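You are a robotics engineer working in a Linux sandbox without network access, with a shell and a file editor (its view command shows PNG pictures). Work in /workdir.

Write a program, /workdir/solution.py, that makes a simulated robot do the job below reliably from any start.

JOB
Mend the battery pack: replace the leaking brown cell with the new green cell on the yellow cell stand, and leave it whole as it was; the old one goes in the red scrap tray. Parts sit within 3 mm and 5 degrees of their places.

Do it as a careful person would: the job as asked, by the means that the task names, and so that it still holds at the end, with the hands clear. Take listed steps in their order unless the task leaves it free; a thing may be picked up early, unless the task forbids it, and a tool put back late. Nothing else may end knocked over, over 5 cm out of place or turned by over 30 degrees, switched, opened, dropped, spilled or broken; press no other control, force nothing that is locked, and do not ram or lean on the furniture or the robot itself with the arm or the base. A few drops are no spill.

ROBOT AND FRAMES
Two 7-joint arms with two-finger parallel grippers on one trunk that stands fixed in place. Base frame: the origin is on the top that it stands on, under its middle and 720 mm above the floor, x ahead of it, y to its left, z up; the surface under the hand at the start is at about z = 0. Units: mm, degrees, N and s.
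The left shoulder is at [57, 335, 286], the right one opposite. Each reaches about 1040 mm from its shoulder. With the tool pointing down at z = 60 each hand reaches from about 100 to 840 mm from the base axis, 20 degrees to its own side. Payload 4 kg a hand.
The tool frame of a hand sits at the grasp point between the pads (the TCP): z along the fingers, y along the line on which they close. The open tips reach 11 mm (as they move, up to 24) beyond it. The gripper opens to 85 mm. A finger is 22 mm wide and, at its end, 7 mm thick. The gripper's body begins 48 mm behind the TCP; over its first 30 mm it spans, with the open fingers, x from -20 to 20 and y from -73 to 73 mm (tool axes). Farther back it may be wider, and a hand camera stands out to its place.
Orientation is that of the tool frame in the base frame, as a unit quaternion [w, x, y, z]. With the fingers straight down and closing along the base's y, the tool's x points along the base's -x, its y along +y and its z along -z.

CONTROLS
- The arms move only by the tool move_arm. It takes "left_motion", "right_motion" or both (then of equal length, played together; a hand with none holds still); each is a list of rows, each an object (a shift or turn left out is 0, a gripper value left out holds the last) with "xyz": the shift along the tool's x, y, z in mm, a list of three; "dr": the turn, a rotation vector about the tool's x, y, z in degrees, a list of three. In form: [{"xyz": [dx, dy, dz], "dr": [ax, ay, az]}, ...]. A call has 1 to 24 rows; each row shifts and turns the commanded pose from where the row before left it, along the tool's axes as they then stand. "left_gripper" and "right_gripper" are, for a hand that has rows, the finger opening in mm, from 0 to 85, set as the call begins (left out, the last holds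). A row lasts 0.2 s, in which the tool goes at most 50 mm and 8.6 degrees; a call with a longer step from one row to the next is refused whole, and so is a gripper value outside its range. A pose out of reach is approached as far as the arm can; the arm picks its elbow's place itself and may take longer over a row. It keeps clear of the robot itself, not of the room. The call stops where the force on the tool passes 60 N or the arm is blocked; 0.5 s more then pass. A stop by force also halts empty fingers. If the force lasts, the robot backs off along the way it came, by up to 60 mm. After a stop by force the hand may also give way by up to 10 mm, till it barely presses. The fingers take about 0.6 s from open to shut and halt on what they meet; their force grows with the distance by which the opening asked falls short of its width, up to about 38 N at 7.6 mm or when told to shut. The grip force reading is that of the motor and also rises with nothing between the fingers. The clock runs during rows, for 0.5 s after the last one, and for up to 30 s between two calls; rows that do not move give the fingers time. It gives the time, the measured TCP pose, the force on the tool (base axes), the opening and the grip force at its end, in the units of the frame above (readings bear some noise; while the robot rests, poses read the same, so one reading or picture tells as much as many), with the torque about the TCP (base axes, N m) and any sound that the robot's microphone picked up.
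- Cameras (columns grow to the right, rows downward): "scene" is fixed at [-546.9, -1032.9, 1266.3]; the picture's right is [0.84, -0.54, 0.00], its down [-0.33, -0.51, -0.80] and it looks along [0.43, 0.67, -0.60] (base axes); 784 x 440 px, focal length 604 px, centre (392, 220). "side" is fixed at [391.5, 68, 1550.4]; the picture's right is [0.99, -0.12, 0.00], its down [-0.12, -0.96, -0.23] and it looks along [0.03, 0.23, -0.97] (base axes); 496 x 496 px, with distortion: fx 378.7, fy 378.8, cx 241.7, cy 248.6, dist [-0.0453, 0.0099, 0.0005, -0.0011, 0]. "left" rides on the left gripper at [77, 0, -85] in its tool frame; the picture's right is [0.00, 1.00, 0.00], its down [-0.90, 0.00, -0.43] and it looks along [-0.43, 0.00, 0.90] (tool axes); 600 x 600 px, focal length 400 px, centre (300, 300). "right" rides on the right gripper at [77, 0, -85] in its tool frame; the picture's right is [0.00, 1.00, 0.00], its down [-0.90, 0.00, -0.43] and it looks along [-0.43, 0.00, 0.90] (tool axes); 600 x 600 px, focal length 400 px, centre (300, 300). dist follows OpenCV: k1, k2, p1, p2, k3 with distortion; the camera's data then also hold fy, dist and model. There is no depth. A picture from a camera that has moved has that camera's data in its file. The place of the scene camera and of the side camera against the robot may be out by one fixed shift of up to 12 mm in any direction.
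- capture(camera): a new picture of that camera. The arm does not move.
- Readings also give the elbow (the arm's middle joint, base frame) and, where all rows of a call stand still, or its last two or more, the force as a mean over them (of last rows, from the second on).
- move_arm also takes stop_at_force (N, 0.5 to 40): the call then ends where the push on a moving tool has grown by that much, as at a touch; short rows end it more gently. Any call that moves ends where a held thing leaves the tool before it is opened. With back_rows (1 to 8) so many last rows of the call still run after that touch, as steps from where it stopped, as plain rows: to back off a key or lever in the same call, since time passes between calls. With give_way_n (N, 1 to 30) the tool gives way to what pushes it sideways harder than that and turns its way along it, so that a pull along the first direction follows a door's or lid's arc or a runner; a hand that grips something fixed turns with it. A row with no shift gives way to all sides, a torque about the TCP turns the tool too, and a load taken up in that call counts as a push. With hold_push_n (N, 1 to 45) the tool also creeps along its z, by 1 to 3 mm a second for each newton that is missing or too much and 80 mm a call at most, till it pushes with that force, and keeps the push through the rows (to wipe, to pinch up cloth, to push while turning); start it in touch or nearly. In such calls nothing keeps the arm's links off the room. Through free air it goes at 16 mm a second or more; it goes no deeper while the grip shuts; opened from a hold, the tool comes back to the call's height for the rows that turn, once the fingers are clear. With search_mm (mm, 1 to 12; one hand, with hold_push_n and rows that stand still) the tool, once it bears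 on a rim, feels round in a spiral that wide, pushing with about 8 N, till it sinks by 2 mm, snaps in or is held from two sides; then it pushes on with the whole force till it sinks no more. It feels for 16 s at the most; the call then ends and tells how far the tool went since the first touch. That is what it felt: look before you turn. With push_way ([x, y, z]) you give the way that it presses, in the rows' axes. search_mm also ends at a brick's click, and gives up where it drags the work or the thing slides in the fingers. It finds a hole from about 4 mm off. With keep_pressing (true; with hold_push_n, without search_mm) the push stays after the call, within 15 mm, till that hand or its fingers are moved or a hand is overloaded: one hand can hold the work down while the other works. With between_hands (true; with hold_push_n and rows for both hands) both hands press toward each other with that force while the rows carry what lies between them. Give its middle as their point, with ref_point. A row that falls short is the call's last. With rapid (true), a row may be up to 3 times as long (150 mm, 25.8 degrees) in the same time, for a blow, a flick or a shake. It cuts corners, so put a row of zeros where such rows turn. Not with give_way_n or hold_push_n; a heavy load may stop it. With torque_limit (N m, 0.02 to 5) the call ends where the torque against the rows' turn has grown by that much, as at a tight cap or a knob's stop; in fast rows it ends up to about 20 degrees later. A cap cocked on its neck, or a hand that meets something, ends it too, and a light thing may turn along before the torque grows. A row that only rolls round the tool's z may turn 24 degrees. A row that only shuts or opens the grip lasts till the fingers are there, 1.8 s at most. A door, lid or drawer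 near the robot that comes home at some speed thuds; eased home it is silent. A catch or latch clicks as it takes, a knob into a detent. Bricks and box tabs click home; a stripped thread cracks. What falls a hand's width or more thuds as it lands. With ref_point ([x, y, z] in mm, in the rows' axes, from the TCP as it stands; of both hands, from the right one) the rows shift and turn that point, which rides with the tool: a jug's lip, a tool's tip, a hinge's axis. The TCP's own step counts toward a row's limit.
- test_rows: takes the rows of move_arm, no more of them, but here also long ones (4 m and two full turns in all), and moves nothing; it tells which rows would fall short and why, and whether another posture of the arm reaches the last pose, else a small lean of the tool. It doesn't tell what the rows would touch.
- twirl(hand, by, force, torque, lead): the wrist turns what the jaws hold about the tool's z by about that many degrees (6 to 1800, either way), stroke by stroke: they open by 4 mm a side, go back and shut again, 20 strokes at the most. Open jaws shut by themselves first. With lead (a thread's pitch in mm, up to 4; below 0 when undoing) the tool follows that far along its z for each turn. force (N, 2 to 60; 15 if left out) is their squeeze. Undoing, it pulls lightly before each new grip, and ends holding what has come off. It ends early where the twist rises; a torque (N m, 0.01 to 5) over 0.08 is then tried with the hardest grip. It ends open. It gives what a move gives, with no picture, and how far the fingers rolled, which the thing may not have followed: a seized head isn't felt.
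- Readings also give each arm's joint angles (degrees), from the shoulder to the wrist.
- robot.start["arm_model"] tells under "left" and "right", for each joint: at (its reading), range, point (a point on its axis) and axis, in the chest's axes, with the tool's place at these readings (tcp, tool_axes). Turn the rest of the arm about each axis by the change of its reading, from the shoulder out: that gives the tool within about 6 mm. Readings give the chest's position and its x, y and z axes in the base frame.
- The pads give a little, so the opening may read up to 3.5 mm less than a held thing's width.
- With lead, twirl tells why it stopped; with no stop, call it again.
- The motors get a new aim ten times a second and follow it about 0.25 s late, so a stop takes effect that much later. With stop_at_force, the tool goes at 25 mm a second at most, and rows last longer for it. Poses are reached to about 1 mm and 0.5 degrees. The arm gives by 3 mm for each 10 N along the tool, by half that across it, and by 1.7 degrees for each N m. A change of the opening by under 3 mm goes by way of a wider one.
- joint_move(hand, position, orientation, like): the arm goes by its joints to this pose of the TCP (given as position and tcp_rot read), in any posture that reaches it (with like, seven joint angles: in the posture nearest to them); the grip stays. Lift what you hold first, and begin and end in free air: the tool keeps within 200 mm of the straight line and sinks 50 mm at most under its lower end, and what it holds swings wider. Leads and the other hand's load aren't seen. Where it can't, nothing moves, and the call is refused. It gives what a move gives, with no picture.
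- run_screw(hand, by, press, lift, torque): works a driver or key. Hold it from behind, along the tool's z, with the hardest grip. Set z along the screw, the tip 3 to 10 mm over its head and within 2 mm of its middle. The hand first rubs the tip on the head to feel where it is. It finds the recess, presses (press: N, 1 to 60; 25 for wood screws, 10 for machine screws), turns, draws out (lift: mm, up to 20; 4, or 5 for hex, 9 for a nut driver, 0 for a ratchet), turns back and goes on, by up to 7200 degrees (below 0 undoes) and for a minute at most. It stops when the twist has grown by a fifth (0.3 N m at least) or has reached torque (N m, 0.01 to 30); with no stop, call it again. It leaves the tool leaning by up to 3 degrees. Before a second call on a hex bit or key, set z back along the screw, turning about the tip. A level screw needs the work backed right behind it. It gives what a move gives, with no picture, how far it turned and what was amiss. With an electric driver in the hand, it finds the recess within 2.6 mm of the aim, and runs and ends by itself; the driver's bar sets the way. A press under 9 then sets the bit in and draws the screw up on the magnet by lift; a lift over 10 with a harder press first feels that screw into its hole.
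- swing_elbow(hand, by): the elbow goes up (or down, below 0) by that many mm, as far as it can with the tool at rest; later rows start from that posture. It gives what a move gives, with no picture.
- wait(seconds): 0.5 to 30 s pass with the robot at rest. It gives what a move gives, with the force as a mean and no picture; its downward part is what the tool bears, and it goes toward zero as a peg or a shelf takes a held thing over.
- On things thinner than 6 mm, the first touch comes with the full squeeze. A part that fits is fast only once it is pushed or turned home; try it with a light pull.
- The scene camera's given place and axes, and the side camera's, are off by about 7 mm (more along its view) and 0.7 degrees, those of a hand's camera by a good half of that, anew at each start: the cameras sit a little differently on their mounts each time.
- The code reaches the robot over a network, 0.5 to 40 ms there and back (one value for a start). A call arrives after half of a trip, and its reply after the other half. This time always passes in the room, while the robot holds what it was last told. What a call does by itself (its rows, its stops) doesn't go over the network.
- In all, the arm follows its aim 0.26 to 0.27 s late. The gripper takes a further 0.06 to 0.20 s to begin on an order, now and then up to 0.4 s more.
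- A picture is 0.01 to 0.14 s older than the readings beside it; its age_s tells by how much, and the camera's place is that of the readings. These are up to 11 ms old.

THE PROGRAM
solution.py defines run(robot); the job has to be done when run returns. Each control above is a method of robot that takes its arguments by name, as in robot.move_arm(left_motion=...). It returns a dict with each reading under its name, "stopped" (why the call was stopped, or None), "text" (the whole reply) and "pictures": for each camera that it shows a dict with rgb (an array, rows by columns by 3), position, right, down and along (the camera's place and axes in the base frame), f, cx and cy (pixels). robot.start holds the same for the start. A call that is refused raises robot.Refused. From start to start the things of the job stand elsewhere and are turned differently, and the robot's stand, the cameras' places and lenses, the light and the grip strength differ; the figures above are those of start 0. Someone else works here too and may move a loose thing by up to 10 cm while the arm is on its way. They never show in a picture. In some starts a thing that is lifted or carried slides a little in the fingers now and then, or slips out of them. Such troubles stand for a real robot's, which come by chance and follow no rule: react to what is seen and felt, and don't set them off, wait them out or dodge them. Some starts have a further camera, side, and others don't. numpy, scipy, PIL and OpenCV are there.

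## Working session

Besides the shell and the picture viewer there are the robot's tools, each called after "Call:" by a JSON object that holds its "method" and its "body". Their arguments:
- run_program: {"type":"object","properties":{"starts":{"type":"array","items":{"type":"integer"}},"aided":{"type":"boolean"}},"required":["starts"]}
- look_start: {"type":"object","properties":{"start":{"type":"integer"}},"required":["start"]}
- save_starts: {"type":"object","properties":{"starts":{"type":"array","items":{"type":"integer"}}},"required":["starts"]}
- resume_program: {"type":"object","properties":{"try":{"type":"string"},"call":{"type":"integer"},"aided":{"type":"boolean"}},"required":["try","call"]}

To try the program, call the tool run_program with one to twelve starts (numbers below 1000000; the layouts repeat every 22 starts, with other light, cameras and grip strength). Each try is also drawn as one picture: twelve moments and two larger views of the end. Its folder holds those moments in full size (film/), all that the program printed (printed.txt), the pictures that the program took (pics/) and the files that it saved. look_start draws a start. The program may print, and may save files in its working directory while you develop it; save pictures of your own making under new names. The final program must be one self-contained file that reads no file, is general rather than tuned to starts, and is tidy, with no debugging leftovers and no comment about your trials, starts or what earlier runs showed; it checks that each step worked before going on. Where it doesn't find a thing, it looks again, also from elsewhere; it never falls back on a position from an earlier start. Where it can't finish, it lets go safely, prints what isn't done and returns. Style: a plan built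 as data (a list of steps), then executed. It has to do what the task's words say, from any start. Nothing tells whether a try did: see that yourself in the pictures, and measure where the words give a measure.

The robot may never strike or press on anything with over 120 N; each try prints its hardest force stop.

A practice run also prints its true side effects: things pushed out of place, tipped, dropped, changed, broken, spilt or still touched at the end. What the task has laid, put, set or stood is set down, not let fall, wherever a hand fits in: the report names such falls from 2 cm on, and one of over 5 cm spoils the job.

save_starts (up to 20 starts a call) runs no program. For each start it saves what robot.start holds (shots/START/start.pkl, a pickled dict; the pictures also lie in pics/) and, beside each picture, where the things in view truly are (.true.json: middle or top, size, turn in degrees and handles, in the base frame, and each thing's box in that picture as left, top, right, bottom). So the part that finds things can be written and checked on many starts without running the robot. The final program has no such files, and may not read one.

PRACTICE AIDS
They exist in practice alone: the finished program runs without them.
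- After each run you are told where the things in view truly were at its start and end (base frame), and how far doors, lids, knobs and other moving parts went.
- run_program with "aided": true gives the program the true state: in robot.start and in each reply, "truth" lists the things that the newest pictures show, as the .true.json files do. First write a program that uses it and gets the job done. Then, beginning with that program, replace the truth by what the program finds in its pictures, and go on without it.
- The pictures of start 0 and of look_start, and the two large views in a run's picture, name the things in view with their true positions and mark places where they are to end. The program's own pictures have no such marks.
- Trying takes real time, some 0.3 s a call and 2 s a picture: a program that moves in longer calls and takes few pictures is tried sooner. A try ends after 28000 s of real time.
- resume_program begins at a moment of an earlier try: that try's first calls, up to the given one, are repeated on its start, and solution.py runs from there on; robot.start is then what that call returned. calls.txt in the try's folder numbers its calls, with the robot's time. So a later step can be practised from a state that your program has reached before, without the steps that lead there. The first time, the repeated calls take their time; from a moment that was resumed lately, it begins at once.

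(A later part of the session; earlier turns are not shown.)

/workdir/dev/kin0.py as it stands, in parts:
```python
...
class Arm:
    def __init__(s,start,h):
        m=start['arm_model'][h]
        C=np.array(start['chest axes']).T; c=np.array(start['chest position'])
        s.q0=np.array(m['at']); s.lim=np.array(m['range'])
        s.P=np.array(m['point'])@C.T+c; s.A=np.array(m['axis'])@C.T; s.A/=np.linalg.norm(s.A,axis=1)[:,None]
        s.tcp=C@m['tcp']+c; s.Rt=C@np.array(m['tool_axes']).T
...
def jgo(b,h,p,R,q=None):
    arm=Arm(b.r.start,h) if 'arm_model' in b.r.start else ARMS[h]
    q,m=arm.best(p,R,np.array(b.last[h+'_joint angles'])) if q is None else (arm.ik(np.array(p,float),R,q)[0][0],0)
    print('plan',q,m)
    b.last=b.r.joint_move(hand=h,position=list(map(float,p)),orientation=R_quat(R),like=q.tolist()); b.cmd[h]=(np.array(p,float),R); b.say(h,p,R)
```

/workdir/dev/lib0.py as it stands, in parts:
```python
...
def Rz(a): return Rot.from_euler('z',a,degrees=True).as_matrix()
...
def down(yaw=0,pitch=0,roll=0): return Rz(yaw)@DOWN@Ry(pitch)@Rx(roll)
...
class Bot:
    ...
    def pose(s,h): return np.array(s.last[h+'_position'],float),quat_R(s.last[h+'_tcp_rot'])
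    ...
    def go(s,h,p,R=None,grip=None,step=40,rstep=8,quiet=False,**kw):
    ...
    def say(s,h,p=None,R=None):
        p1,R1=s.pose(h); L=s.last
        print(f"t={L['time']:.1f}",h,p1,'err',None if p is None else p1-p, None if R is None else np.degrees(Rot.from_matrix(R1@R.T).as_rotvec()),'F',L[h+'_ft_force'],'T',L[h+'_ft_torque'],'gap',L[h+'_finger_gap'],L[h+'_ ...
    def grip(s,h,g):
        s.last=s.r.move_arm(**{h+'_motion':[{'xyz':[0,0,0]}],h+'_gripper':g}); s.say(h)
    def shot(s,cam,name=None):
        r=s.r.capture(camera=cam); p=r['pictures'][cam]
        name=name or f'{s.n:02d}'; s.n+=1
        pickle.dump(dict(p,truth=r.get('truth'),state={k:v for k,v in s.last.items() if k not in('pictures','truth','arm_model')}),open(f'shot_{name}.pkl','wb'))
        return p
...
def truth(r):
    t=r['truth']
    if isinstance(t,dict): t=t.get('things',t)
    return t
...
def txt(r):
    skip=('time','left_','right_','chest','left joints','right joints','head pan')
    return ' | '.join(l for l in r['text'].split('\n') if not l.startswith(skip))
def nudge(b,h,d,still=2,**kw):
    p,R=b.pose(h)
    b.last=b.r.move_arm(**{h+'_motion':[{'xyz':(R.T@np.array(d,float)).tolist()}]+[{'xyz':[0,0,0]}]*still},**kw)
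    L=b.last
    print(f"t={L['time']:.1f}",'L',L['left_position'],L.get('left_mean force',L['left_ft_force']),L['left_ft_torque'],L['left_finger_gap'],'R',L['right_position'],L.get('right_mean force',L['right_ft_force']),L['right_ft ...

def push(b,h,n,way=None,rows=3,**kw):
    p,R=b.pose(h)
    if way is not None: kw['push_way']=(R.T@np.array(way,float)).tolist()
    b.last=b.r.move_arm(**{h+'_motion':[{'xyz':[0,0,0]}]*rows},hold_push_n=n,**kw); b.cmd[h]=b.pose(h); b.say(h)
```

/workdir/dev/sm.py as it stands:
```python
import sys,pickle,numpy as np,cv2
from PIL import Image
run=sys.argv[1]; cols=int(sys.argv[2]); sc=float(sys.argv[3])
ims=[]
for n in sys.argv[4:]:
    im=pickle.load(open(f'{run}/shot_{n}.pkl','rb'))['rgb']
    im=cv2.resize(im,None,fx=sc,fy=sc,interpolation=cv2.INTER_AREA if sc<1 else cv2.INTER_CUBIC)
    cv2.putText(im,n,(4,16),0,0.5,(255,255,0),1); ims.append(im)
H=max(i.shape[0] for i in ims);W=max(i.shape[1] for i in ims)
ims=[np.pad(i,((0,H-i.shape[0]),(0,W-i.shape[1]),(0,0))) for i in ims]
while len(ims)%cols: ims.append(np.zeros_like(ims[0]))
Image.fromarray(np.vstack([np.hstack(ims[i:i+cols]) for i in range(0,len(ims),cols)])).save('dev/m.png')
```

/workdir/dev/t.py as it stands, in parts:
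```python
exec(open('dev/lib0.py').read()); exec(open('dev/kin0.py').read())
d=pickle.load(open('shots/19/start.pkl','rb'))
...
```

View /workdir/dev/m.png

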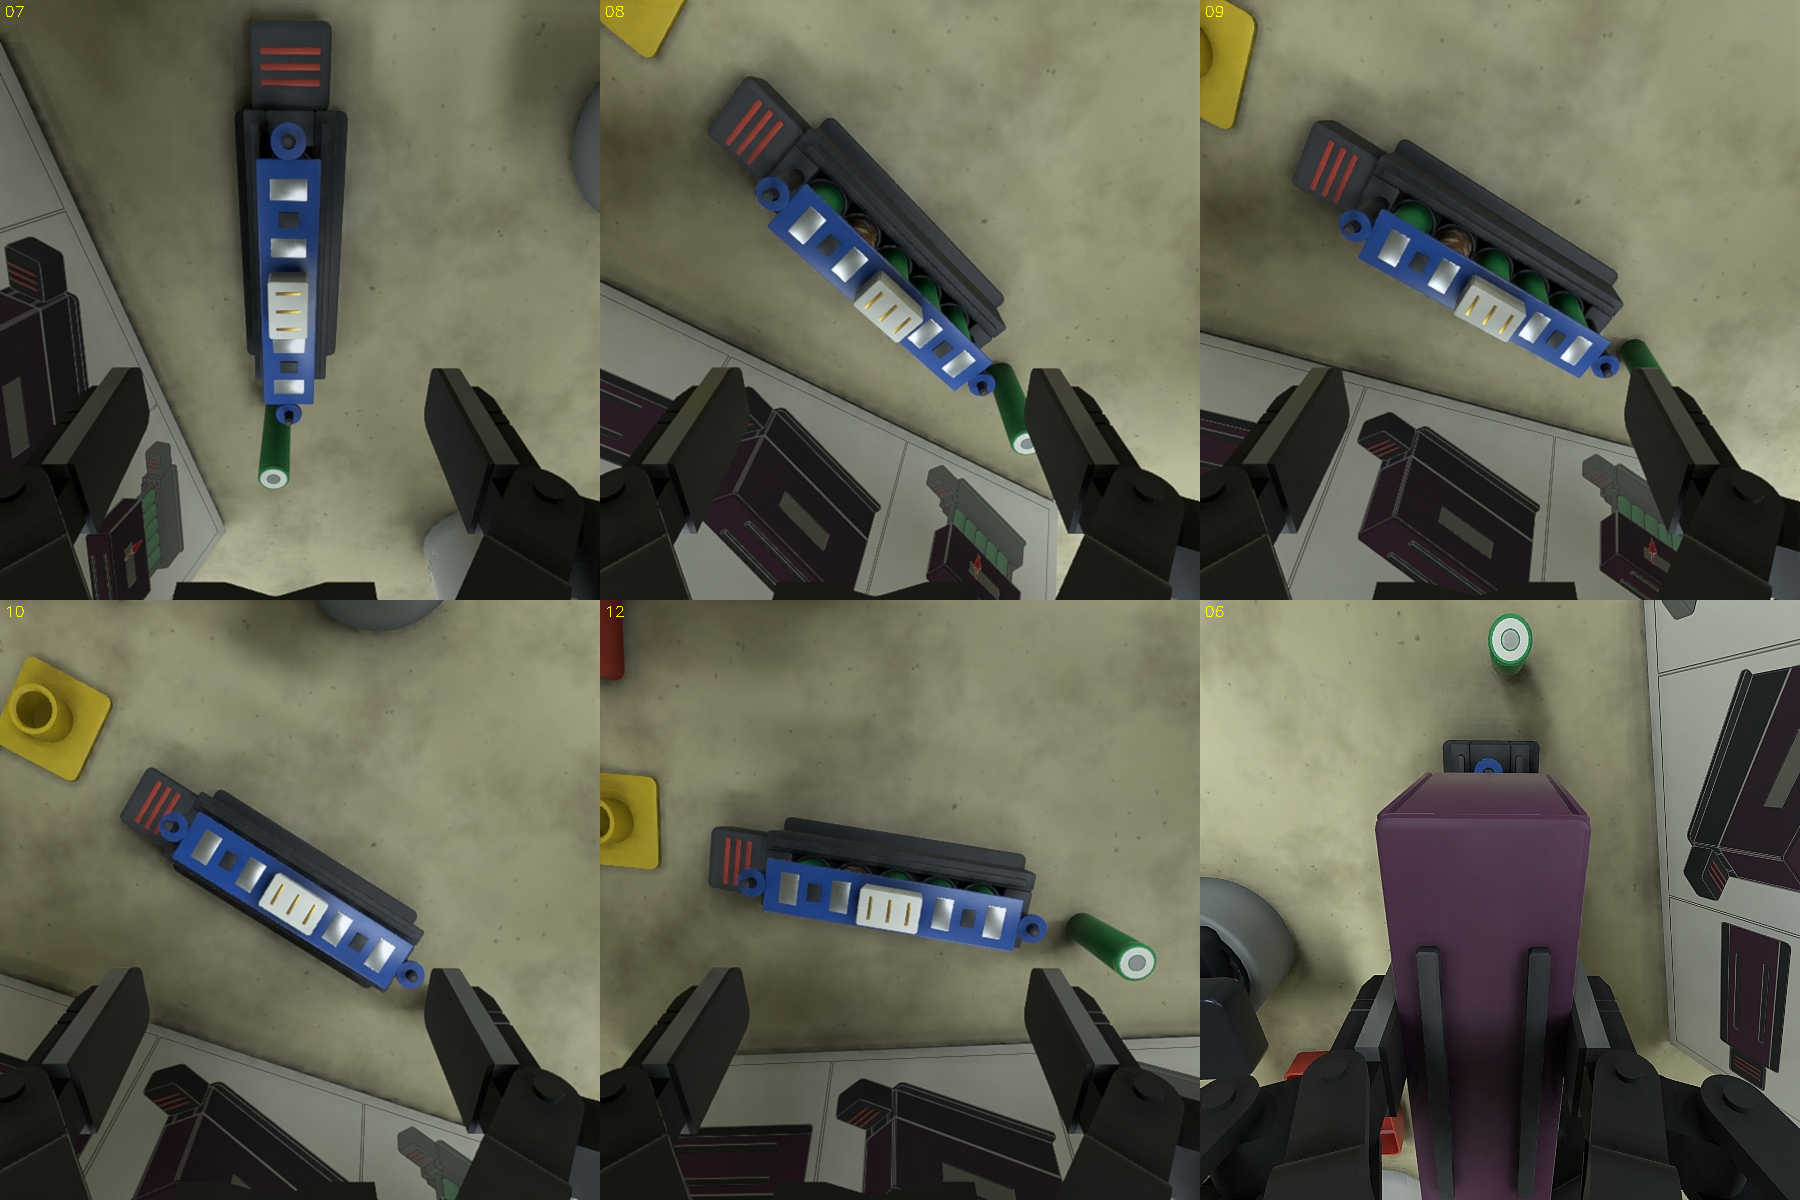

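```bash
cd /workdir; sed -n '10p;24,36p' runs/009*/printed.txt | cut -c1-520; cat runs/009*/calls.txt | tr '\n' ';'; python3 - <<'E'
import pickle,numpy as np,cv2
from PIL import Image
a=pickle.load(open('/workdir/runs/009_start19/shot_07.pkl','rb'))['rgb'][10:240,210:380]
b=pickle.load(open('/workdir/runs/009_start19/shot_09.pkl','rb'))['rgb'][110:390,80:440]
f=lambda a,s:(255*(cv2.resize(a,None,fx=s,fy=s,interpolation=cv2.INTER_CUBIC)/255.)**0.6).astype('uint8')
a=f(a,3.5);b=f(b,3)
Image.fromarray(np.hstack([a,b[:a.shape[0]]])).save('/workdir/dev/m.png')
E
```

```text
t=35.3 left [218.2 150.7 379.6] err [-1.8  0.7 -0.4] [ 0.08 -0.08  0.03] F [0.3, 0.5, -0.4] T [0.01, 0.02, 0.0] gap 65.2 0.0 J [15.9, -10.9, -24.9, 101.5, -4.5, 88.5, -126.2] stop None 
t=57.9 L [203.4, 67.5, 85.6] [0.32, 1.09, -0.16] [0.01, -0.04, 0.08] 41.8 R [203.4, -49.5, 50.0] [0.18, -0.01, 14.4] [0.03, -0.02, 0.02] 0.1 
t=59.2 left [203.3  67.5  85.6] err [-0.1  0.  -6. ] None F [-1.2, 0.5, 0.5] T [-0.03, 0.01, 0.09] gap 41.8 42.7 J [51.2, 22.8, -12.5, 130.8, 10.5, 27.3, -158.4] stop stopped in row 4 (left hand): the force on the tool changed by as much as was asked; the commanded pose now lies on the row's line, as far along as the tool got stopped in row 4 (left hand): the force on the tool changed by as much as was asked; the commanded pose now lies on the row's line, as far along as the tool got
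t=60.3 L [203.2, 67.5, 85.6] [0.99, 1.83, 0.04] [0.01, 0.0, 0.08] 41.8 R [203.3, -49.5, 50.0] [-0.01, 0.22, 14.01] [-0.02, -0.01, 0.06] 0.1 
t=61.3 left [203.3  67.5  85.6] err [ 0.1  0.  -6. ] None F [-0.2, 1.1, 0.2] T [-0.01, 0.02, 0.08] gap 41.8 42.7 J [51.3, 22.8, -12.5, 130.8, 10.5, 27.3, -158.3] stop stopped in row 3 (left hand): the force on the tool changed by as much as was asked; the commanded pose now lies on the row's line, as far along as the tool got stopped in row 3 (left hand): the force on the tool changed by as much as was asked; the commanded pose now lies on the row's line, as far along as the tool got
t=62.4 L [203.3, 67.5, 85.6] [0.93, 2.31, 0.22] [0.01, 0.02, 0.05] 41.8 R [203.3, -49.5, 50.0] [-0.05, 0.02, 14.29] [-0.02, 0.03, -0.01] 0.1 
t=63.9 left [203.3  67.5  85.6] err [ 0.  0. -6.] None F [0.4, 0.9, 0.5] T [0.0, -0.01, 0.09] gap 41.8 42.2 J [51.3, 22.8, -12.4, 130.8, 10.4, 27.3, -158.2] stop stopped in row 5 (left hand): the force on the tool changed by as much as was asked; the commanded pose now lies on the row's line, as far along as the tool got stopped in row 5 (left hand): the force on the tool changed by as much as was asked; the commanded pose now lies on the row's line, as far along as the tool got
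t=65.0 L [203.3, 67.5, 85.6] [0.17, 0.4, -0.22] [-0.01, -0.03, 0.07] 41.8 R [203.3, -49.5, 50.0] [0.03, -0.27, 13.85] [-0.02, -0.01, 0.0] 0.1 
t=66.2 left [204.1  65.6 179.3] err [ 1.05 -1.36 -0.7 ] [0.   0.   0.03] F [-0.2, -0.4, -0.8] T [-0.01, 0.01, -0.01] gap 41.8 42.4 J [47.4, 10.2, -15.7, 122.5, 3.7, 47.7, -151.4] stop None heard: pop
t=68.6 left [226.4 329.3 398.1] err [-3.6 -0.7 -1.9] [-0.08 -0.08  0.03] F [1.2, 0.1, -1.4] T [0.03, 0.01, -0.02] gap 41.8 42.6 J [30.2, -22.5, 16.2, 105.9, 6.1, 95.7, -100.6] stop None 
t=69.9 right [203.8 -49.8 174.3] err [ 0.19 -0.22 -7.45] [ 0.15 -0.21 -0.1 ] F [-0.2, -0.4, 0.1] T [0.01, 0.0, 0.02] gap 84.7 0.0 J [35.4, 16.0, -4.5, 122.6, -29.4, 52.1, -54.3] stop None 
t=72.2 right [201.9  56.  139.8] err [-0.37  0.11  1.29] [-0.24  0.09  0.11] F [0.7, 0.5, 1.0] T [0.0, 0.03, -0.02] gap 84.7 0.2 J [95.2, 28.7, 36.2, 108.3, -21.6, 50.2, -142.1] stop None 
t=73.9 right [203.7  54.7 140.3] err [-1.24  0.14  1.79] [-0.19  0.17  0.33] F [-0.7, 0.1, 0.0] T [0.0, 0.0, -0.01] gap 84.7 0.0 J [108.1, 35.2, 58.1, 108.8, -35.8, 56.7, -172.3] stop None 
t=75.1 right [204.4  53.9 140.4] err [-1.49  2.17  1.89] [-0.33  0.48 31.66] F [0.2, 0.1, -0.1] T [0.01, 0.01, -0.01] gap 84.7 0.0 J [114.5, 43.6, 73.4, 108.9, -46.5, 65.7, -175.2] stop None right hand out of reach, approached as far as the arm can: row 3 (row 3: the arm would meet the robot's body; short by 1.0 mm and 8.0 degrees)
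1 1.7 s move_arm;2 2.8 s move_arm;3 14.2 s joint_move;4 16.1 s move_arm;5 16.1 s capture;6 18.7 s move_arm;7 19.9 s move_arm;8 33.4 s joint_move;9 35.3 s move_arm;10 36.9 s move_arm;11 36.9 s capture;12 42.1 s move_arm;13 42.1 s capture;14 43.7 s move_arm;15 44.8 s move_arm;16 46.7 s move_arm;17 47.8 s move_arm;18 48.8 s move_arm;19 49.9 s move_arm;20 51.5 s move_arm;21 52.6 s move_arm;22 54.0 s move_arm;23 55.1 s move_arm;24 56.8 s move_arm;25 57.9 s move_arm;26 59.2 s move_arm;27 60.3 s move_arm;28 61.3 s move_arm;29 62.4 s move_arm;30 63.9 s move_arm;31 65.0 s move_arm;32 66.2 s move_arm;33 66.2 s capture;34 66.2 s capture;35 66.2 s capture;36 66.3 s capture;37 68.6 s move_arm;38 69.9 s move_arm;39 72.2 s move_arm;40 72.2 s capture;41 73.9 s move_arm;42 73.9 s capture;43 75.1 s move_arm;44 75.1 s capture;45 76.2 s move_arm;46 76.2 s capture;47 77.6 s move_arm;48 77.6 s capture;49 78.3 s move_arm;50 78.3 s capture;51 78.3 s capture;
```

View /workdir/dev/m.png

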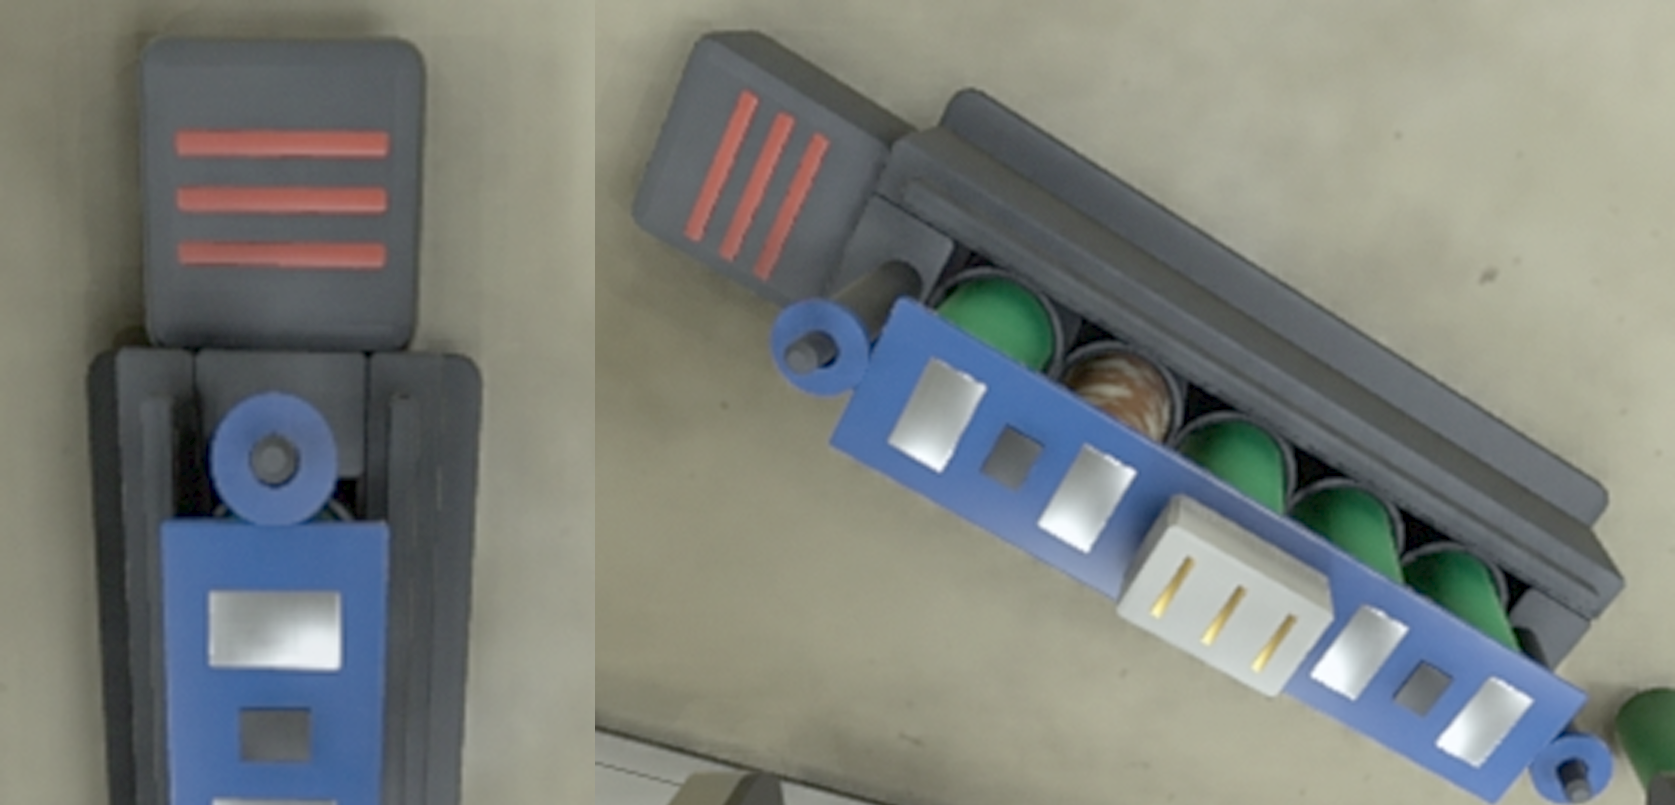

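```bash
cd /workdir; python3 - <<'E'
import pickle
d=pickle.load(open('shots/0/start.pkl','rb'))
s=open('dev/kin0.py').read()
s+="\nMODEL="+repr({k:d[k] for k in('arm_model','chest axes','chest position')})+"\nARMS={h:Arm(MODEL,h) for h in ('left','right')}\n"
open('dev/kin0.py','w').write(s)
s=open('dev/lib0.py').read()
s=s.replace("'stop',L['stopped'],txt(L))","txt(L)[:150])")
s+='''
def settle(b,h,p,R,tol=0.35,n=12):
    p=np.array(p,float)
    for i in range(n):
        m=b.pose(h)[0]
        if np.abs(m-p)[:2].max()<tol: break
        c,Rc=b.cmd[h]; c=c+0.3*(m-c); d=p-c
        rv=Rot.from_matrix(Rc.T@R).as_rotvec()
        b.last=b.r.move_arm(**{h+'_motion':[{'xyz':(Rc.T@d).tolist(),'dr':np.degrees(rv).tolist()},{'xyz':[0,0,0]}]}); b.cmd[h]=(p,R)
    print('settled',i,end=' '); b.say(h,p,R)
def tr(b,cam='right',keys=('board','brown','case')):
    print([(t['name'],t['centre'],t['yaw'],t['tilt']) for t in truth(b.r.capture(camera=cam)) if any(k in t['name'] for k in keys) and 'centre' in t])
'''
open('dev/lib0.py','w').write(s)
E
cat > dev/e6.py <<'E'
def run(robot):
    b=Bot(robot)
    C=np.array([202.2,52.2,0]); a=-94; u=Rz(a)@[1,0,0]; Z=np.array([0,0,1.])
    R=down(a+180)
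    b.go('right',[220,-40,300],None)
    jgo(b,'right',[202,20,300],R,[45,20,-30,100,10,70,150])
    b.go('right',C+Z*130,R,grip=40); b.shot('right')
    b.go('right',C+Z*98,R,step=8); settle(b,'right',C+Z*98,R); b.shot('right')
    b.grip('right',0); b.shot('right')
    for i in range(6):
        nudge(b,'right',[0,0,1.5])
    b.cmd['right']=b.pose('right')
    b.go('right',C+Z*140,R,step=8); b.shot('right'); tr(b)
E
cat dev/lib0.py dev/kin0.py dev/e6.py > solution.py
```

```text
(no output)
```

Call:
{"method": "resume_program", "body": {"try": "runs/009_start19", "call": 38, "aided": true}}

```text
start 19: the program ran to its end; ended at 90 s after 18 calls; force stops 0; side effects: bp board is still touched; bp cover is still touched; picture: runs/010_start19/film.png
truly, at the start (base frame, mm): battery pack case middle [201.0, 35.0, 39.0], turned -94.0 degrees; green cell middle [219.0, 166.0, 33.0], turned -70.0 degrees; pack cover middle [202.0, 52.0, 61.0], turned -94.0 degrees; red scrap tray top [60.0, -170.0, 3.0], turned -90.0 degrees; leaflet middle [402.0, 101.0, 133.0], turned -81.0 degrees; yellow cell stand middle [180.0, -125.0, 10.0], turned -90.0 degrees; soldering station plug middle [774.0, 500.0, 20.0], turned 90.0 degrees
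truly, at the end (base frame, mm): battery pack case middle [201.0, 35.0, 39.0], turned -94.0 degrees; green cell middle [205.0, 99.0, 37.0], turned -94.0 degrees; green cell middle [204.0, 76.0, 37.0], turned -94.0 degrees; green cell middle [202.0, 53.0, 37.0], turned -94.0 degrees; green cell middle [219.0, 166.0, 33.0], turned -70.0 degrees; green cell middle [199.0, 7.0, 37.0], turned -94.0 degrees; blue contact board middle [202.0, 52.0, 117.0], turned -94.0 degrees; pack cover middle [226.0, 313.0, 373.0], turned -94.0 degrees; leaking brown cell middle [200.0, 30.0, 37.0], turned -94.0 degrees; red scrap tray top [60.0, -170.0, 3.0], turned -90.0 degrees; leaflet middle [402.0, 101.0, 133.0], turned -81.0 degrees; yellow cell stand middle [180.0, -125.0, 10.0], turned -90.0 degrees; red scrap tray middle [60.0, -170.0, 12.0], turned -90.0 degrees; spares drawer middle [56.0, 120.0, -164.0], slid to 0.0 (shut 0.0, open 280.0)
truly, parts that move: spares drawer slides from 0 (shut) to 280 (open) mm: 0 at the start, 0 to 0 on the way, 0 at the end
t=71.2 right [220.2 -37.8 302.1] err [0.2 2.2 2.1] None F [0.4, 0.1, -0.7] T [-0.04, -0.01, 0.0] gap 84.8 0.0 J [35.6, 7.4, -3.8, 105.1, -24.3, 75.8, -66.5] 
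plan [  36.52   14.08  -39.31   95.18    9.22   74.03 -171.54] 0
t=77.2 right [202.1  20.1 299.9] err [ 0.1  0.1 -0.1] [ 0.16 -0.01  0.19] F [0.1, -0.5, 0.6] T [-0.01, 0.0, 0.0] gap 84.8 0.2 J [38.1, 13.6, -37.0, 95.4, 8.4, 73.7, -170.5] 
t=78.8 right [202.   50.8 131.5] err [-0.2 -1.4  1.5] [-0.23  0.25  0.03] F [0.4, 0.2, 0.0] T [0.03, -0.03, -0.03] gap 39.6 0.0 J [60.9, 27.0, -11.5, 108.4, 7.1, 45.7, -170.2] 
t=80.1 right [201.9  52.6  99. ] err [-0.3  0.4  1. ] [-0.16  0.17  0.03] F [0.7, 0.8, 0.2] T [0.0, -0.02, 0.0] gap 39.6 0.1 J [66.9, 29.9, -3.4, 110.6, 2.5, 39.8, -165.9] 
settled 1 t=81.0 right [202.3  52.1  98.5] err [ 0.1 -0.1  0.5] [-0.08  0.08  0.03] F [-0.5, -0.5, 0.0] T [0.04, 0.01, 0.0] gap 39.6 0.0 J [68.0, 29.9, -1.8, 110.8, 1.3, 39.6, -164.6] 
t=82.1 right [202.4  52.1  98.6] err None None F [-0.6, -0.2, 0.8] T [-0.01, 0.0, 0.0] gap 16.0 42.5 J [68.0, 29.9, -1.9, 110.8, 1.3, 39.5, -164.6] 
t=83.3 L [226.9, 329.0, 397.9] [0.12, 0.19, -0.77] [0.02, 0.02, 0.0] 42.4 R [202.2, 51.8, 100.7] [0.28, 0.04, -0.21] [0.0, 0.01, 0.0] 16.0 
t=84.4 L [226.9, 329.0, 397.9] [-0.18, 0.06, -0.96] [-0.04, 0.0, 0.0] 42.4 R [202.1, 52.8, 101.3] [0.21, -0.61, 0.07] [0.0, 0.0, 0.01] 16.0 
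t=85.5 L [226.9, 329.0, 398.0] [0.12, 0.09, -0.86] [0.04, -0.01, -0.02] 42.4 R [202.8, 52.0, 102.6] [-0.08, -0.18, -0.27] [0.01, 0.0, 0.02] 16.0 
t=86.6 L [226.9, 329.0, 397.9] [-0.09, -0.2, -0.7] [0.03, 0.0, -0.04] 42.4 R [201.8, 52.8, 104.4] [0.07, -0.05, -0.22] [0.03, -0.01, -0.04] 16.0 
t=87.8 L [226.9, 329.0, 398.0] [-0.15, -0.01, -0.49] [0.01, -0.01, 0.02] 42.4 R [202.0, 52.7, 105.5] [0.04, 0.14, 0.1] [-0.01, -0.01, -0.03] 16.0 
t=88.9 L [226.9, 329.0, 398.0] [0.23, 0.01, -0.62] [-0.02, -0.01, -0.02] 42.4 R [201.8, 52.9, 107.2] [0.08, 0.07, 0.0] [0.0, 0.01, -0.01] 16.0 
t=90.4 right [201.8  51.9 139.7] err [-0.4 -0.3 -0.3] [-0.08  0.08 -0.13] F [-0.1, 0.2, -0.2] T [-0.03, -0.02, 0.04] gap 16.0 42.6 J [70.7, 25.3, 1.8, 108.3, -1.2, 46.5, -162.3] 
[('battery pack case', [201.0, 35.0, 39.0], -94.0, 0), ('blue contact board', [202.0, 52.0, 117.0], -94.0, 0)]
```

```bash
cd /workdir; python3 dev/sm.py runs/010_start19 3 1 00 01 03
cat > dev/e7.py <<'E'
def run(robot):
    b=Bot(robot)
    C=np.array([202.2,52.4,0]); a=-94; u=Rz(a)@[1,0,0]; v=Rz(a)@[0,1,0]; Z=np.array([0,0,1.])
    R=down(a+180)
    b.go('right',C+Z*110,R,step=8); settle(b,'right',C+Z*110,R)
    push(b,'right',3); push(b,'right',8); push(b,'right',15); tr(b)
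    for i in range(5): nudge(b,'right',[0,0,2])
    b.cmd['right']=b.pose('right')
    b.go('right',C+Z*130,R,step=8)
    P=np.array([110,80,0.])
    b.go('right',P+Z*130,R)
    b.go('right',P+Z*40,R,step=15)
    b.go('right',P+Z*15,R,step=2,stop_at_force=4)
    b.grip('right',40); 
    b.go('right',P+Z*130,R); b.shot('right'); tr(b)
    b.go('right',C+Z*130+u*30,R); b.shot('right')
    b.go('right',C+Z*130-u*30,R); b.shot('right')
    K=C+u*23
    b.go('right',K+Z*110,R); b.shot('right')
    b.go('right',K+Z*68,R,step=8); settle(b,'right',K+Z*68,R); b.shot('right')
    b.grip('right',0); b.shot('right')
    for i in range(6): nudge(b,'right',[0,0,1.5])
    b.cmd['right']=b.pose('right')
    b.go('right',K+Z*150,R,step=8); b.shot('right'); tr(b)
E
cat dev/lib0.py dev/kin0.py dev/e7.py > solution.py
```

```text
(no output)
```

View /workdir/dev/m.png

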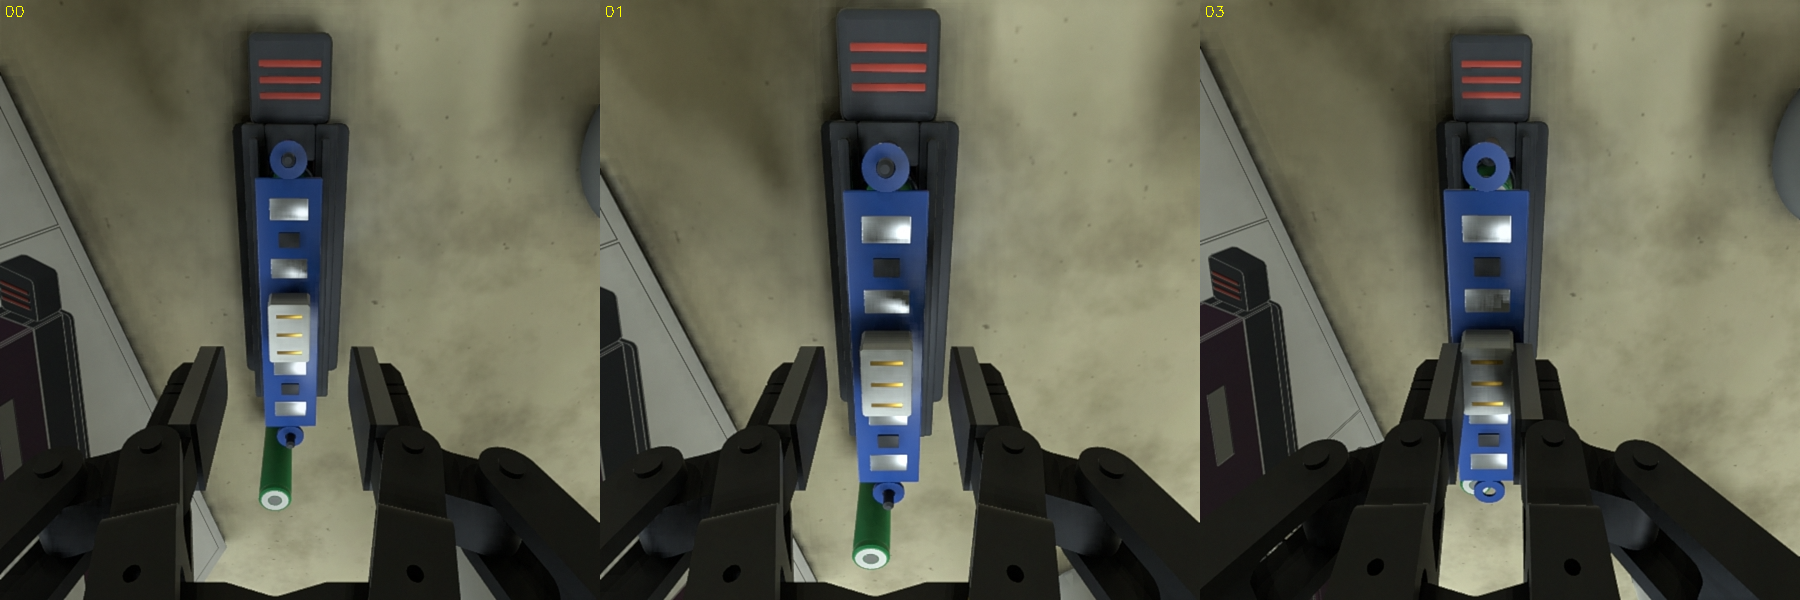

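```bash
cd /workdir; tail -3 runs/010*/calls.txt
```

```text
54 90.4 s move_arm
55 90.4 s capture
56 90.4 s capture
```

Call:
{"method": "resume_program", "body": {"try": "runs/010_start19", "call": 54, "aided": true}}

```text
start 19: the program ran to its end; ended at 128 s after 41 calls; force stops 0; side effects: bp leaking is still touched; bp cover is still touched; picture: runs/011_start19/film.png
truly, at the start (base frame, mm): battery pack case middle [201.0, 35.0, 39.0], turned -94.0 degrees; green cell middle [219.0, 166.0, 33.0], turned -70.0 degrees; pack cover middle [202.0, 52.0, 61.0], turned -94.0 degrees; red scrap tray top [60.0, -170.0, 3.0], turned -90.0 degrees; leaflet middle [402.0, 101.0, 133.0], turned -81.0 degrees; yellow cell stand middle [180.0, -125.0, 10.0], turned -90.0 degrees; soldering station plug middle [774.0, 500.0, 20.0], turned 90.0 degrees
truly, at the end (base frame, mm): battery pack case middle [200.0, 35.0, 39.0], turned -94.0 degrees; green cell middle [205.0, 99.0, 37.0], turned -94.0 degrees; green cell middle [203.0, 76.0, 37.0], turned -94.0 degrees; green cell middle [202.0, 53.0, 37.0], turned -94.0 degrees; green cell middle [219.0, 166.0, 33.0], turned -70.0 degrees; green cell middle [198.0, 7.0, 37.0], turned -94.0 degrees; blue contact board middle [111.0, 80.0, 7.0], turned -94.0 degrees; pack cover middle [226.0, 313.0, 373.0], turned -94.0 degrees; leaking brown cell middle [202.0, 28.0, 120.0], turned -94.0 degrees; red scrap tray top [60.0, -170.0, 3.0], turned -90.0 degrees; yellow cell stand middle [180.0, -125.0, 10.0], turned -90.0 degrees; leaflet middle [402.0, 101.0, 133.0], turned -81.0 degrees; red scrap tray middle [60.0, -170.0, 12.0], turned -90.0 degrees; spares drawer middle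 [56.0, 120.0, -164.0], slid to 0.0 (shut 0.0, open 280.0)
truly, parts that move: spares drawer slides from 0 (shut) to 280 (open) mm: 0 at the start, 0 to 0 on the way, 0 at the end
 27.4, 25.2, 108.8, -15.3, 46.8, -162.1] 
[('battery pack case', [201.0, 35.0, 39.0], -94.0, 0), ('blue contact board', [111.0, 80.0, 7.0], -94.0, 0), ('leaking brown cell', [200.0, 30.0, 37.0], -94.0, 0)]
t=111.2 right [197.6  21.9 129.3] err [-2.51 -0.57 -0.7 ] [ 0.24 -0.09  0.11] F [0.0, -0.6, 0.1] T [-0.01, 0.02, -0.02] gap 39.6 0.0 J [87.8, 24.3, 25.9, 115.5, -15.2, 43.2, -146.8] 
t=112.1 right [201.9  82.  131.3] err [-2.39 -0.33  1.3 ] [-0.17 -0.32  0.11] F [-0.4, 0.0, 0.2] T [0.03, 0.01, -0.01] gap 39.6 0.0 J [88.6, 30.3, 25.3, 104.2, -16.2, 49.2, -149.6] 
t=113.0 right [200.3  29.  109.8] err [-0.3  -0.46 -0.2 ] [ 0.16 -0.17  0.11] F [-0.2, -0.2, -0.7] T [-0.01, -0.05, 0.0] gap 39.6 0.0 J [86.7, 27.2, 24.6, 115.4, -16.9, 40.4, -145.4] 
t=114.8 right [199.7  29.7  68.8] err [-0.9   0.24  0.8 ] [-0.01 -0.32  0.03] F [0.1, 0.2, 0.0] T [-0.03, -0.02, 0.04] gap 39.6 0.1 J [84.6, 32.3, 21.8, 117.3, -20.5, 33.8, -142.6] 
settled 3 t=117.5 right [200.4  29.4  68. ] err [-0.2  -0.06  0.  ] [ 0.07 -0.25  0.11] F [-0.7, -0.4, -0.8] T [0.01, 0.01, 0.0] gap 39.6 0.1 J [84.3, 32.4, 21.7, 117.4, -20.6, 33.6, -142.4] 
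t=118.7 right [200.9  29.6  68. ] err None None F [0.0, -0.8, 0.5] T [0.02, -0.01, 0.01] gap 17.6 42.7 J [84.3, 32.4, 21.7, 117.4, -20.6, 33.6, -142.3] 
t=119.8 L [227.0, 329.0, 397.9] [0.29, 0.03, -0.56] [-0.01, 0.0, 0.01] 42.4 R [201.5, 29.4, 69.9] [-0.38, 0.04, 0.12] [0.0, 0.02, -0.02] 17.6 
t=120.9 L [226.9, 329.0, 398.0] [0.45, 0.45, 0.11] [-0.03, -0.04, 0.01] 42.4 R [201.5, 29.3, 71.6] [0.03, 0.41, -0.16] [0.01, -0.03, 0.02] 17.6 
t=122.0 L [226.9, 329.0, 397.9] [-0.07, -0.35, -0.54] [0.0, -0.02, 0.0] 42.4 R [200.7, 30.0, 72.4] [-0.24, 0.1, -0.57] [0.0, -0.01, -0.01] 17.6 
t=123.2 L [226.9, 329.0, 397.9] [0.22, 0.2, -0.38] [0.05, 0.0, 0.01] 42.4 R [200.1, 30.1, 73.6] [0.36, -0.05, -0.24] [-0.01, -0.01, 0.05] 17.6 
t=124.3 L [226.9, 329.0, 397.9] [-0.07, -0.11, -0.58] [-0.01, -0.03, 0.0] 42.4 R [199.9, 30.1, 74.4] [-0.11, -0.51, -0.2] [-0.01, 0.0, 0.0] 17.6 
t=125.4 L [226.9, 329.0, 397.9] [0.08, 0.0, -0.68] [0.01, 0.03, 0.02] 42.4 R [199.6, 29.5, 76.4] [0.77, 0.17, -0.18] [0.02, -0.02, -0.05] 17.6 
t=127.9 right [201.6  28.5 151.2] err [ 1.   -0.96  1.2 ] [-0.25 -0.07  0.03] F [-1.3, -0.6, -0.9] T [-0.04, -0.01, 0.01] gap 17.6 42.3 J [88.6, 23.0, 27.1, 112.1, -13.7, 48.2, -148.2] 
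[('battery pack case', [200.0, 35.0, 39.0], -94.0, 0), ('blue contact board', [111.0, 80.0, 7.0], -94.0, 0), ('leaking brown cell', [202.0, 28.0, 120.0], -94.0, 0)]
```

```bash
cd /workdir; python3 dev/sm.py runs/011_start19 3 1 00 01 02 03 04 06; head -8 runs/011*/printed.txt | cut -c1-250; tail -3 runs/011*/calls.txt
```

```text
t=91.7 right [201.8  52.3 111.4] err [-0.4 -0.1  1.4] [ 0.24 -0.09  0.03] F [-0.7, -0.3, -0.3] T [0.0, 0.0, -0.02] gap 16.0 43.1 J [70.9, 28.1, 2.0, 110.5, -1.3, 41.1, -162.1] 
settled 1 t=92.6 right [201.9  52.1 109.9] err [-0.3 -0.3 -0.1] [ 0.24 -0.09  0.03] F [0.1, -0.5, 0.4] T [-0.01, 0.0, 0.0] gap 16.0 42.2 J [70.9, 28.3, 2.0, 110.6, -1.4, 40.9, -162.1] 
t=93.8 right [202.1  52.  106. ] err None None F [0.4, 0.3, -0.3] T [-0.06, -0.01, 0.03] gap 16.0 42.9 J [70.9, 28.7, 2.0, 110.8, -1.4, 40.3, -162.0] 
t=94.9 right [202.2  52.7  98.5] err None None F [-0.1, -0.7, 3.8] T [-0.22, 0.02, 0.05] gap 16.0 42.8 J [71.0, 29.7, 2.1, 110.9, -1.4, 39.4, -162.1] 
t=96.0 right [202.3  52.8  98.4] err None None F [-1.2, -3.5, 15.9] T [-0.35, 0.09, -0.04] gap 16.0 43.0 J [71.0, 29.8, 2.1, 110.9, -1.5, 39.4, -162.0] 
[('battery pack case', [201.0, 35.0, 39.0], -94.0, 0), ('blue contact board', [202.0, 53.0, 76.0], -94.0, 0), ('leaking brown cell', [201.0, 30.0, 36.0], -94.0, 0)]
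t=97.1 L [226.9, 329.0, 398.0] [-0.04, 0.19, -0.83] [0.0, 0.03, -0.01] 42.4 R [202.3, 52.9, 98.4] [-0.85, -2.29, 9.22] [-0.08, 0.03, 0.01] 16.0 
t=98.3 L [226.9, 329.0, 398.0] [0.08, -0.02, -0.68] [0.0, -0.01, -0.02] 42.4 R [202.3, 52.9, 98.4] [-0.4, -1.49, 5.65] [-0.05, 0.04, -0.01] 16.0 
93 127.9 s move_arm
94 127.9 s capture
95 128.0 s capture
```

View /workdir/dev/m.png

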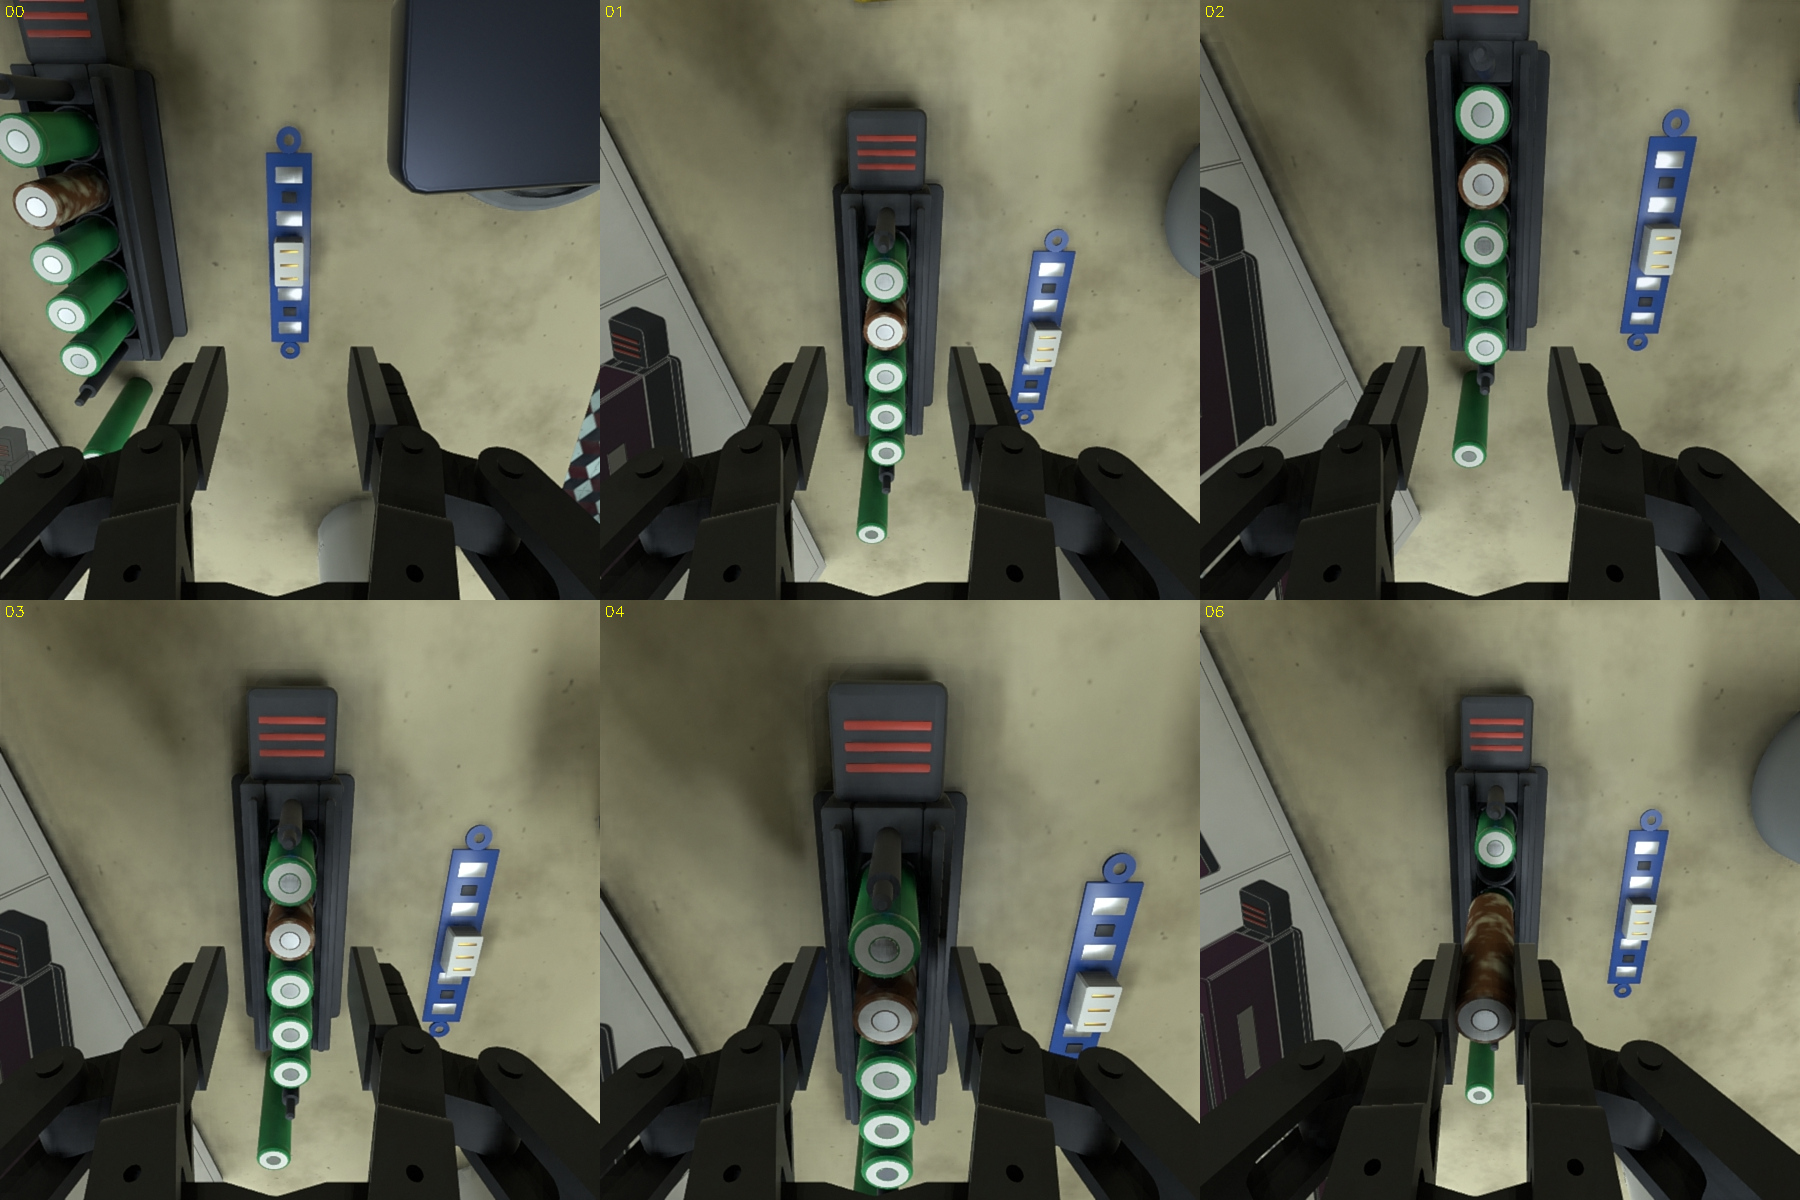

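```bash
cd /workdir; sed -n 9,18p runs/011*/printed.txt | cut -c1-220
cat > dev/e8.py <<'E'
def run(robot):
    b=Bot(robot)
    C=np.array([201.9,52.7,0]); a=-94; u=Rz(a)@[1,0,0]; v=Rz(a)@[0,1,0]; Z=np.array([0,0,1.])
    R=down(a+180)
    K=np.array([200.6,29.6,0])
    for off in (v*0,v*0.8,v*1.5,u*1.5,v*2.5):
        print('off',off)
        b.go('right',K+Z*103+off,R,step=15,quiet=True); settle(b,'right',K+Z*103+off,R,tol=0.25)
        push(b,'right',4,rows=12); push(b,'right',4,rows=12); tr(b,keys=('brown','case'))
        p=b.pose('right')[0]; b.go('right',[p[0],p[1],105],R,step=8,quiet=True)
    b.go('right',K+Z*160+v*40,R,step=15); b.shot('right')
    b.go('right',K+Z*160+u*40+v*30,R,step=15); b.shot('right')
E
cat dev/lib0.py dev/kin0.py dev/e8.py > solution.py
```

```text
t=99.4 L [226.9, 329.0, 398.0] [0.06, -0.37, -1.09] [0.01, 0.0, -0.02] 42.4 R [202.2, 52.9, 98.4] [-0.34, -1.02, 3.02] [-0.03, 0.04, 0.01] 16.0 
t=100.5 L [226.9, 329.0, 397.9] [0.05, -0.19, -1.1] [-0.01, -0.01, 0.01] 42.4 R [201.6, 52.1, 100.0] [-0.13, 0.04, -0.12] [-0.02, 0.03, 0.02] 16.0 
t=101.6 L [226.9, 329.0, 398.0] [-0.19, -0.19, -0.37] [0.01, 0.02, -0.01] 42.4 R [202.1, 52.9, 101.9] [0.17, -0.11, 0.23] [0.01, 0.0, 0.01] 16.0 
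t=103.0 right [202.3  52.2 129.8] err [ 0.1 -0.2 -0.2] [-0.08 -0.08  0.03] F [0.3, -0.1, -0.5] T [0.02, 0.0, 0.02] gap 16.0 42.9 J [72.6, 26.3, 4.3, 109.1, -2.6, 44.7, -160.9] 
t=104.1 right [109.5  80.2 129.3] err [-0.5  0.2 -0.7] [-0.08 -0.08  0.03] F [-0.2, -0.2, -0.3] T [-0.06, -0.01, 0.0] gap 16.0 42.8 J [94.9, 27.2, 16.5, 108.5, -10.3, 45.7, -166.9] 
t=105.8 right [111.3  78.6  39.3] err [ 1.3 -1.4 -0.7] [0.25 0.07 0.03] F [-0.1, 0.7, 0.7] T [-0.01, 0.0, -0.02] gap 16.0 42.7 J [95.5, 37.9, 18.5, 113.5, -21.9, 31.8, -155.9] 
t=108.0 right [110.7  79.2  29.3] err [ 0.7 -0.8 14.3] [0.08 0.08 0.03] F [-0.9, 0.7, 0.7] T [-0.07, -0.03, 0.02] gap 16.0 43.4 J [95.2, 39.2, 17.9, 113.5, -22.6, 30.5, -155.4] stopped in row 9 (right hand): the force on
t=108.9 right [110.8  79.2  29.2] err None None F [0.0, -0.2, 0.1] T [0.02, 0.02, -0.03] gap 39.6 0.0 J [95.2, 39.2, 17.9, 113.5, -22.6, 30.5, -155.4] 
t=110.0 right [108.2  79.6 133.4] err [-1.8 -0.4  3.4] [ 0.16 -0.17  0.11] F [-0.1, 0.2, -0.2] T [0.0, 0.0, -0.02] gap 39.6 0.1 J [101.4, 27.4, 25.2, 108.8, -15.3, 46.8, -162.1] 
[('battery pack case', [201.0, 35.0, 39.0], -94.0, 0), ('blue contact board', [111.0, 80.0, 7.0], -94.0, 0), ('leaking brown cell', [200.0, 30.0, 37.0], -94.0, 0)]
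```

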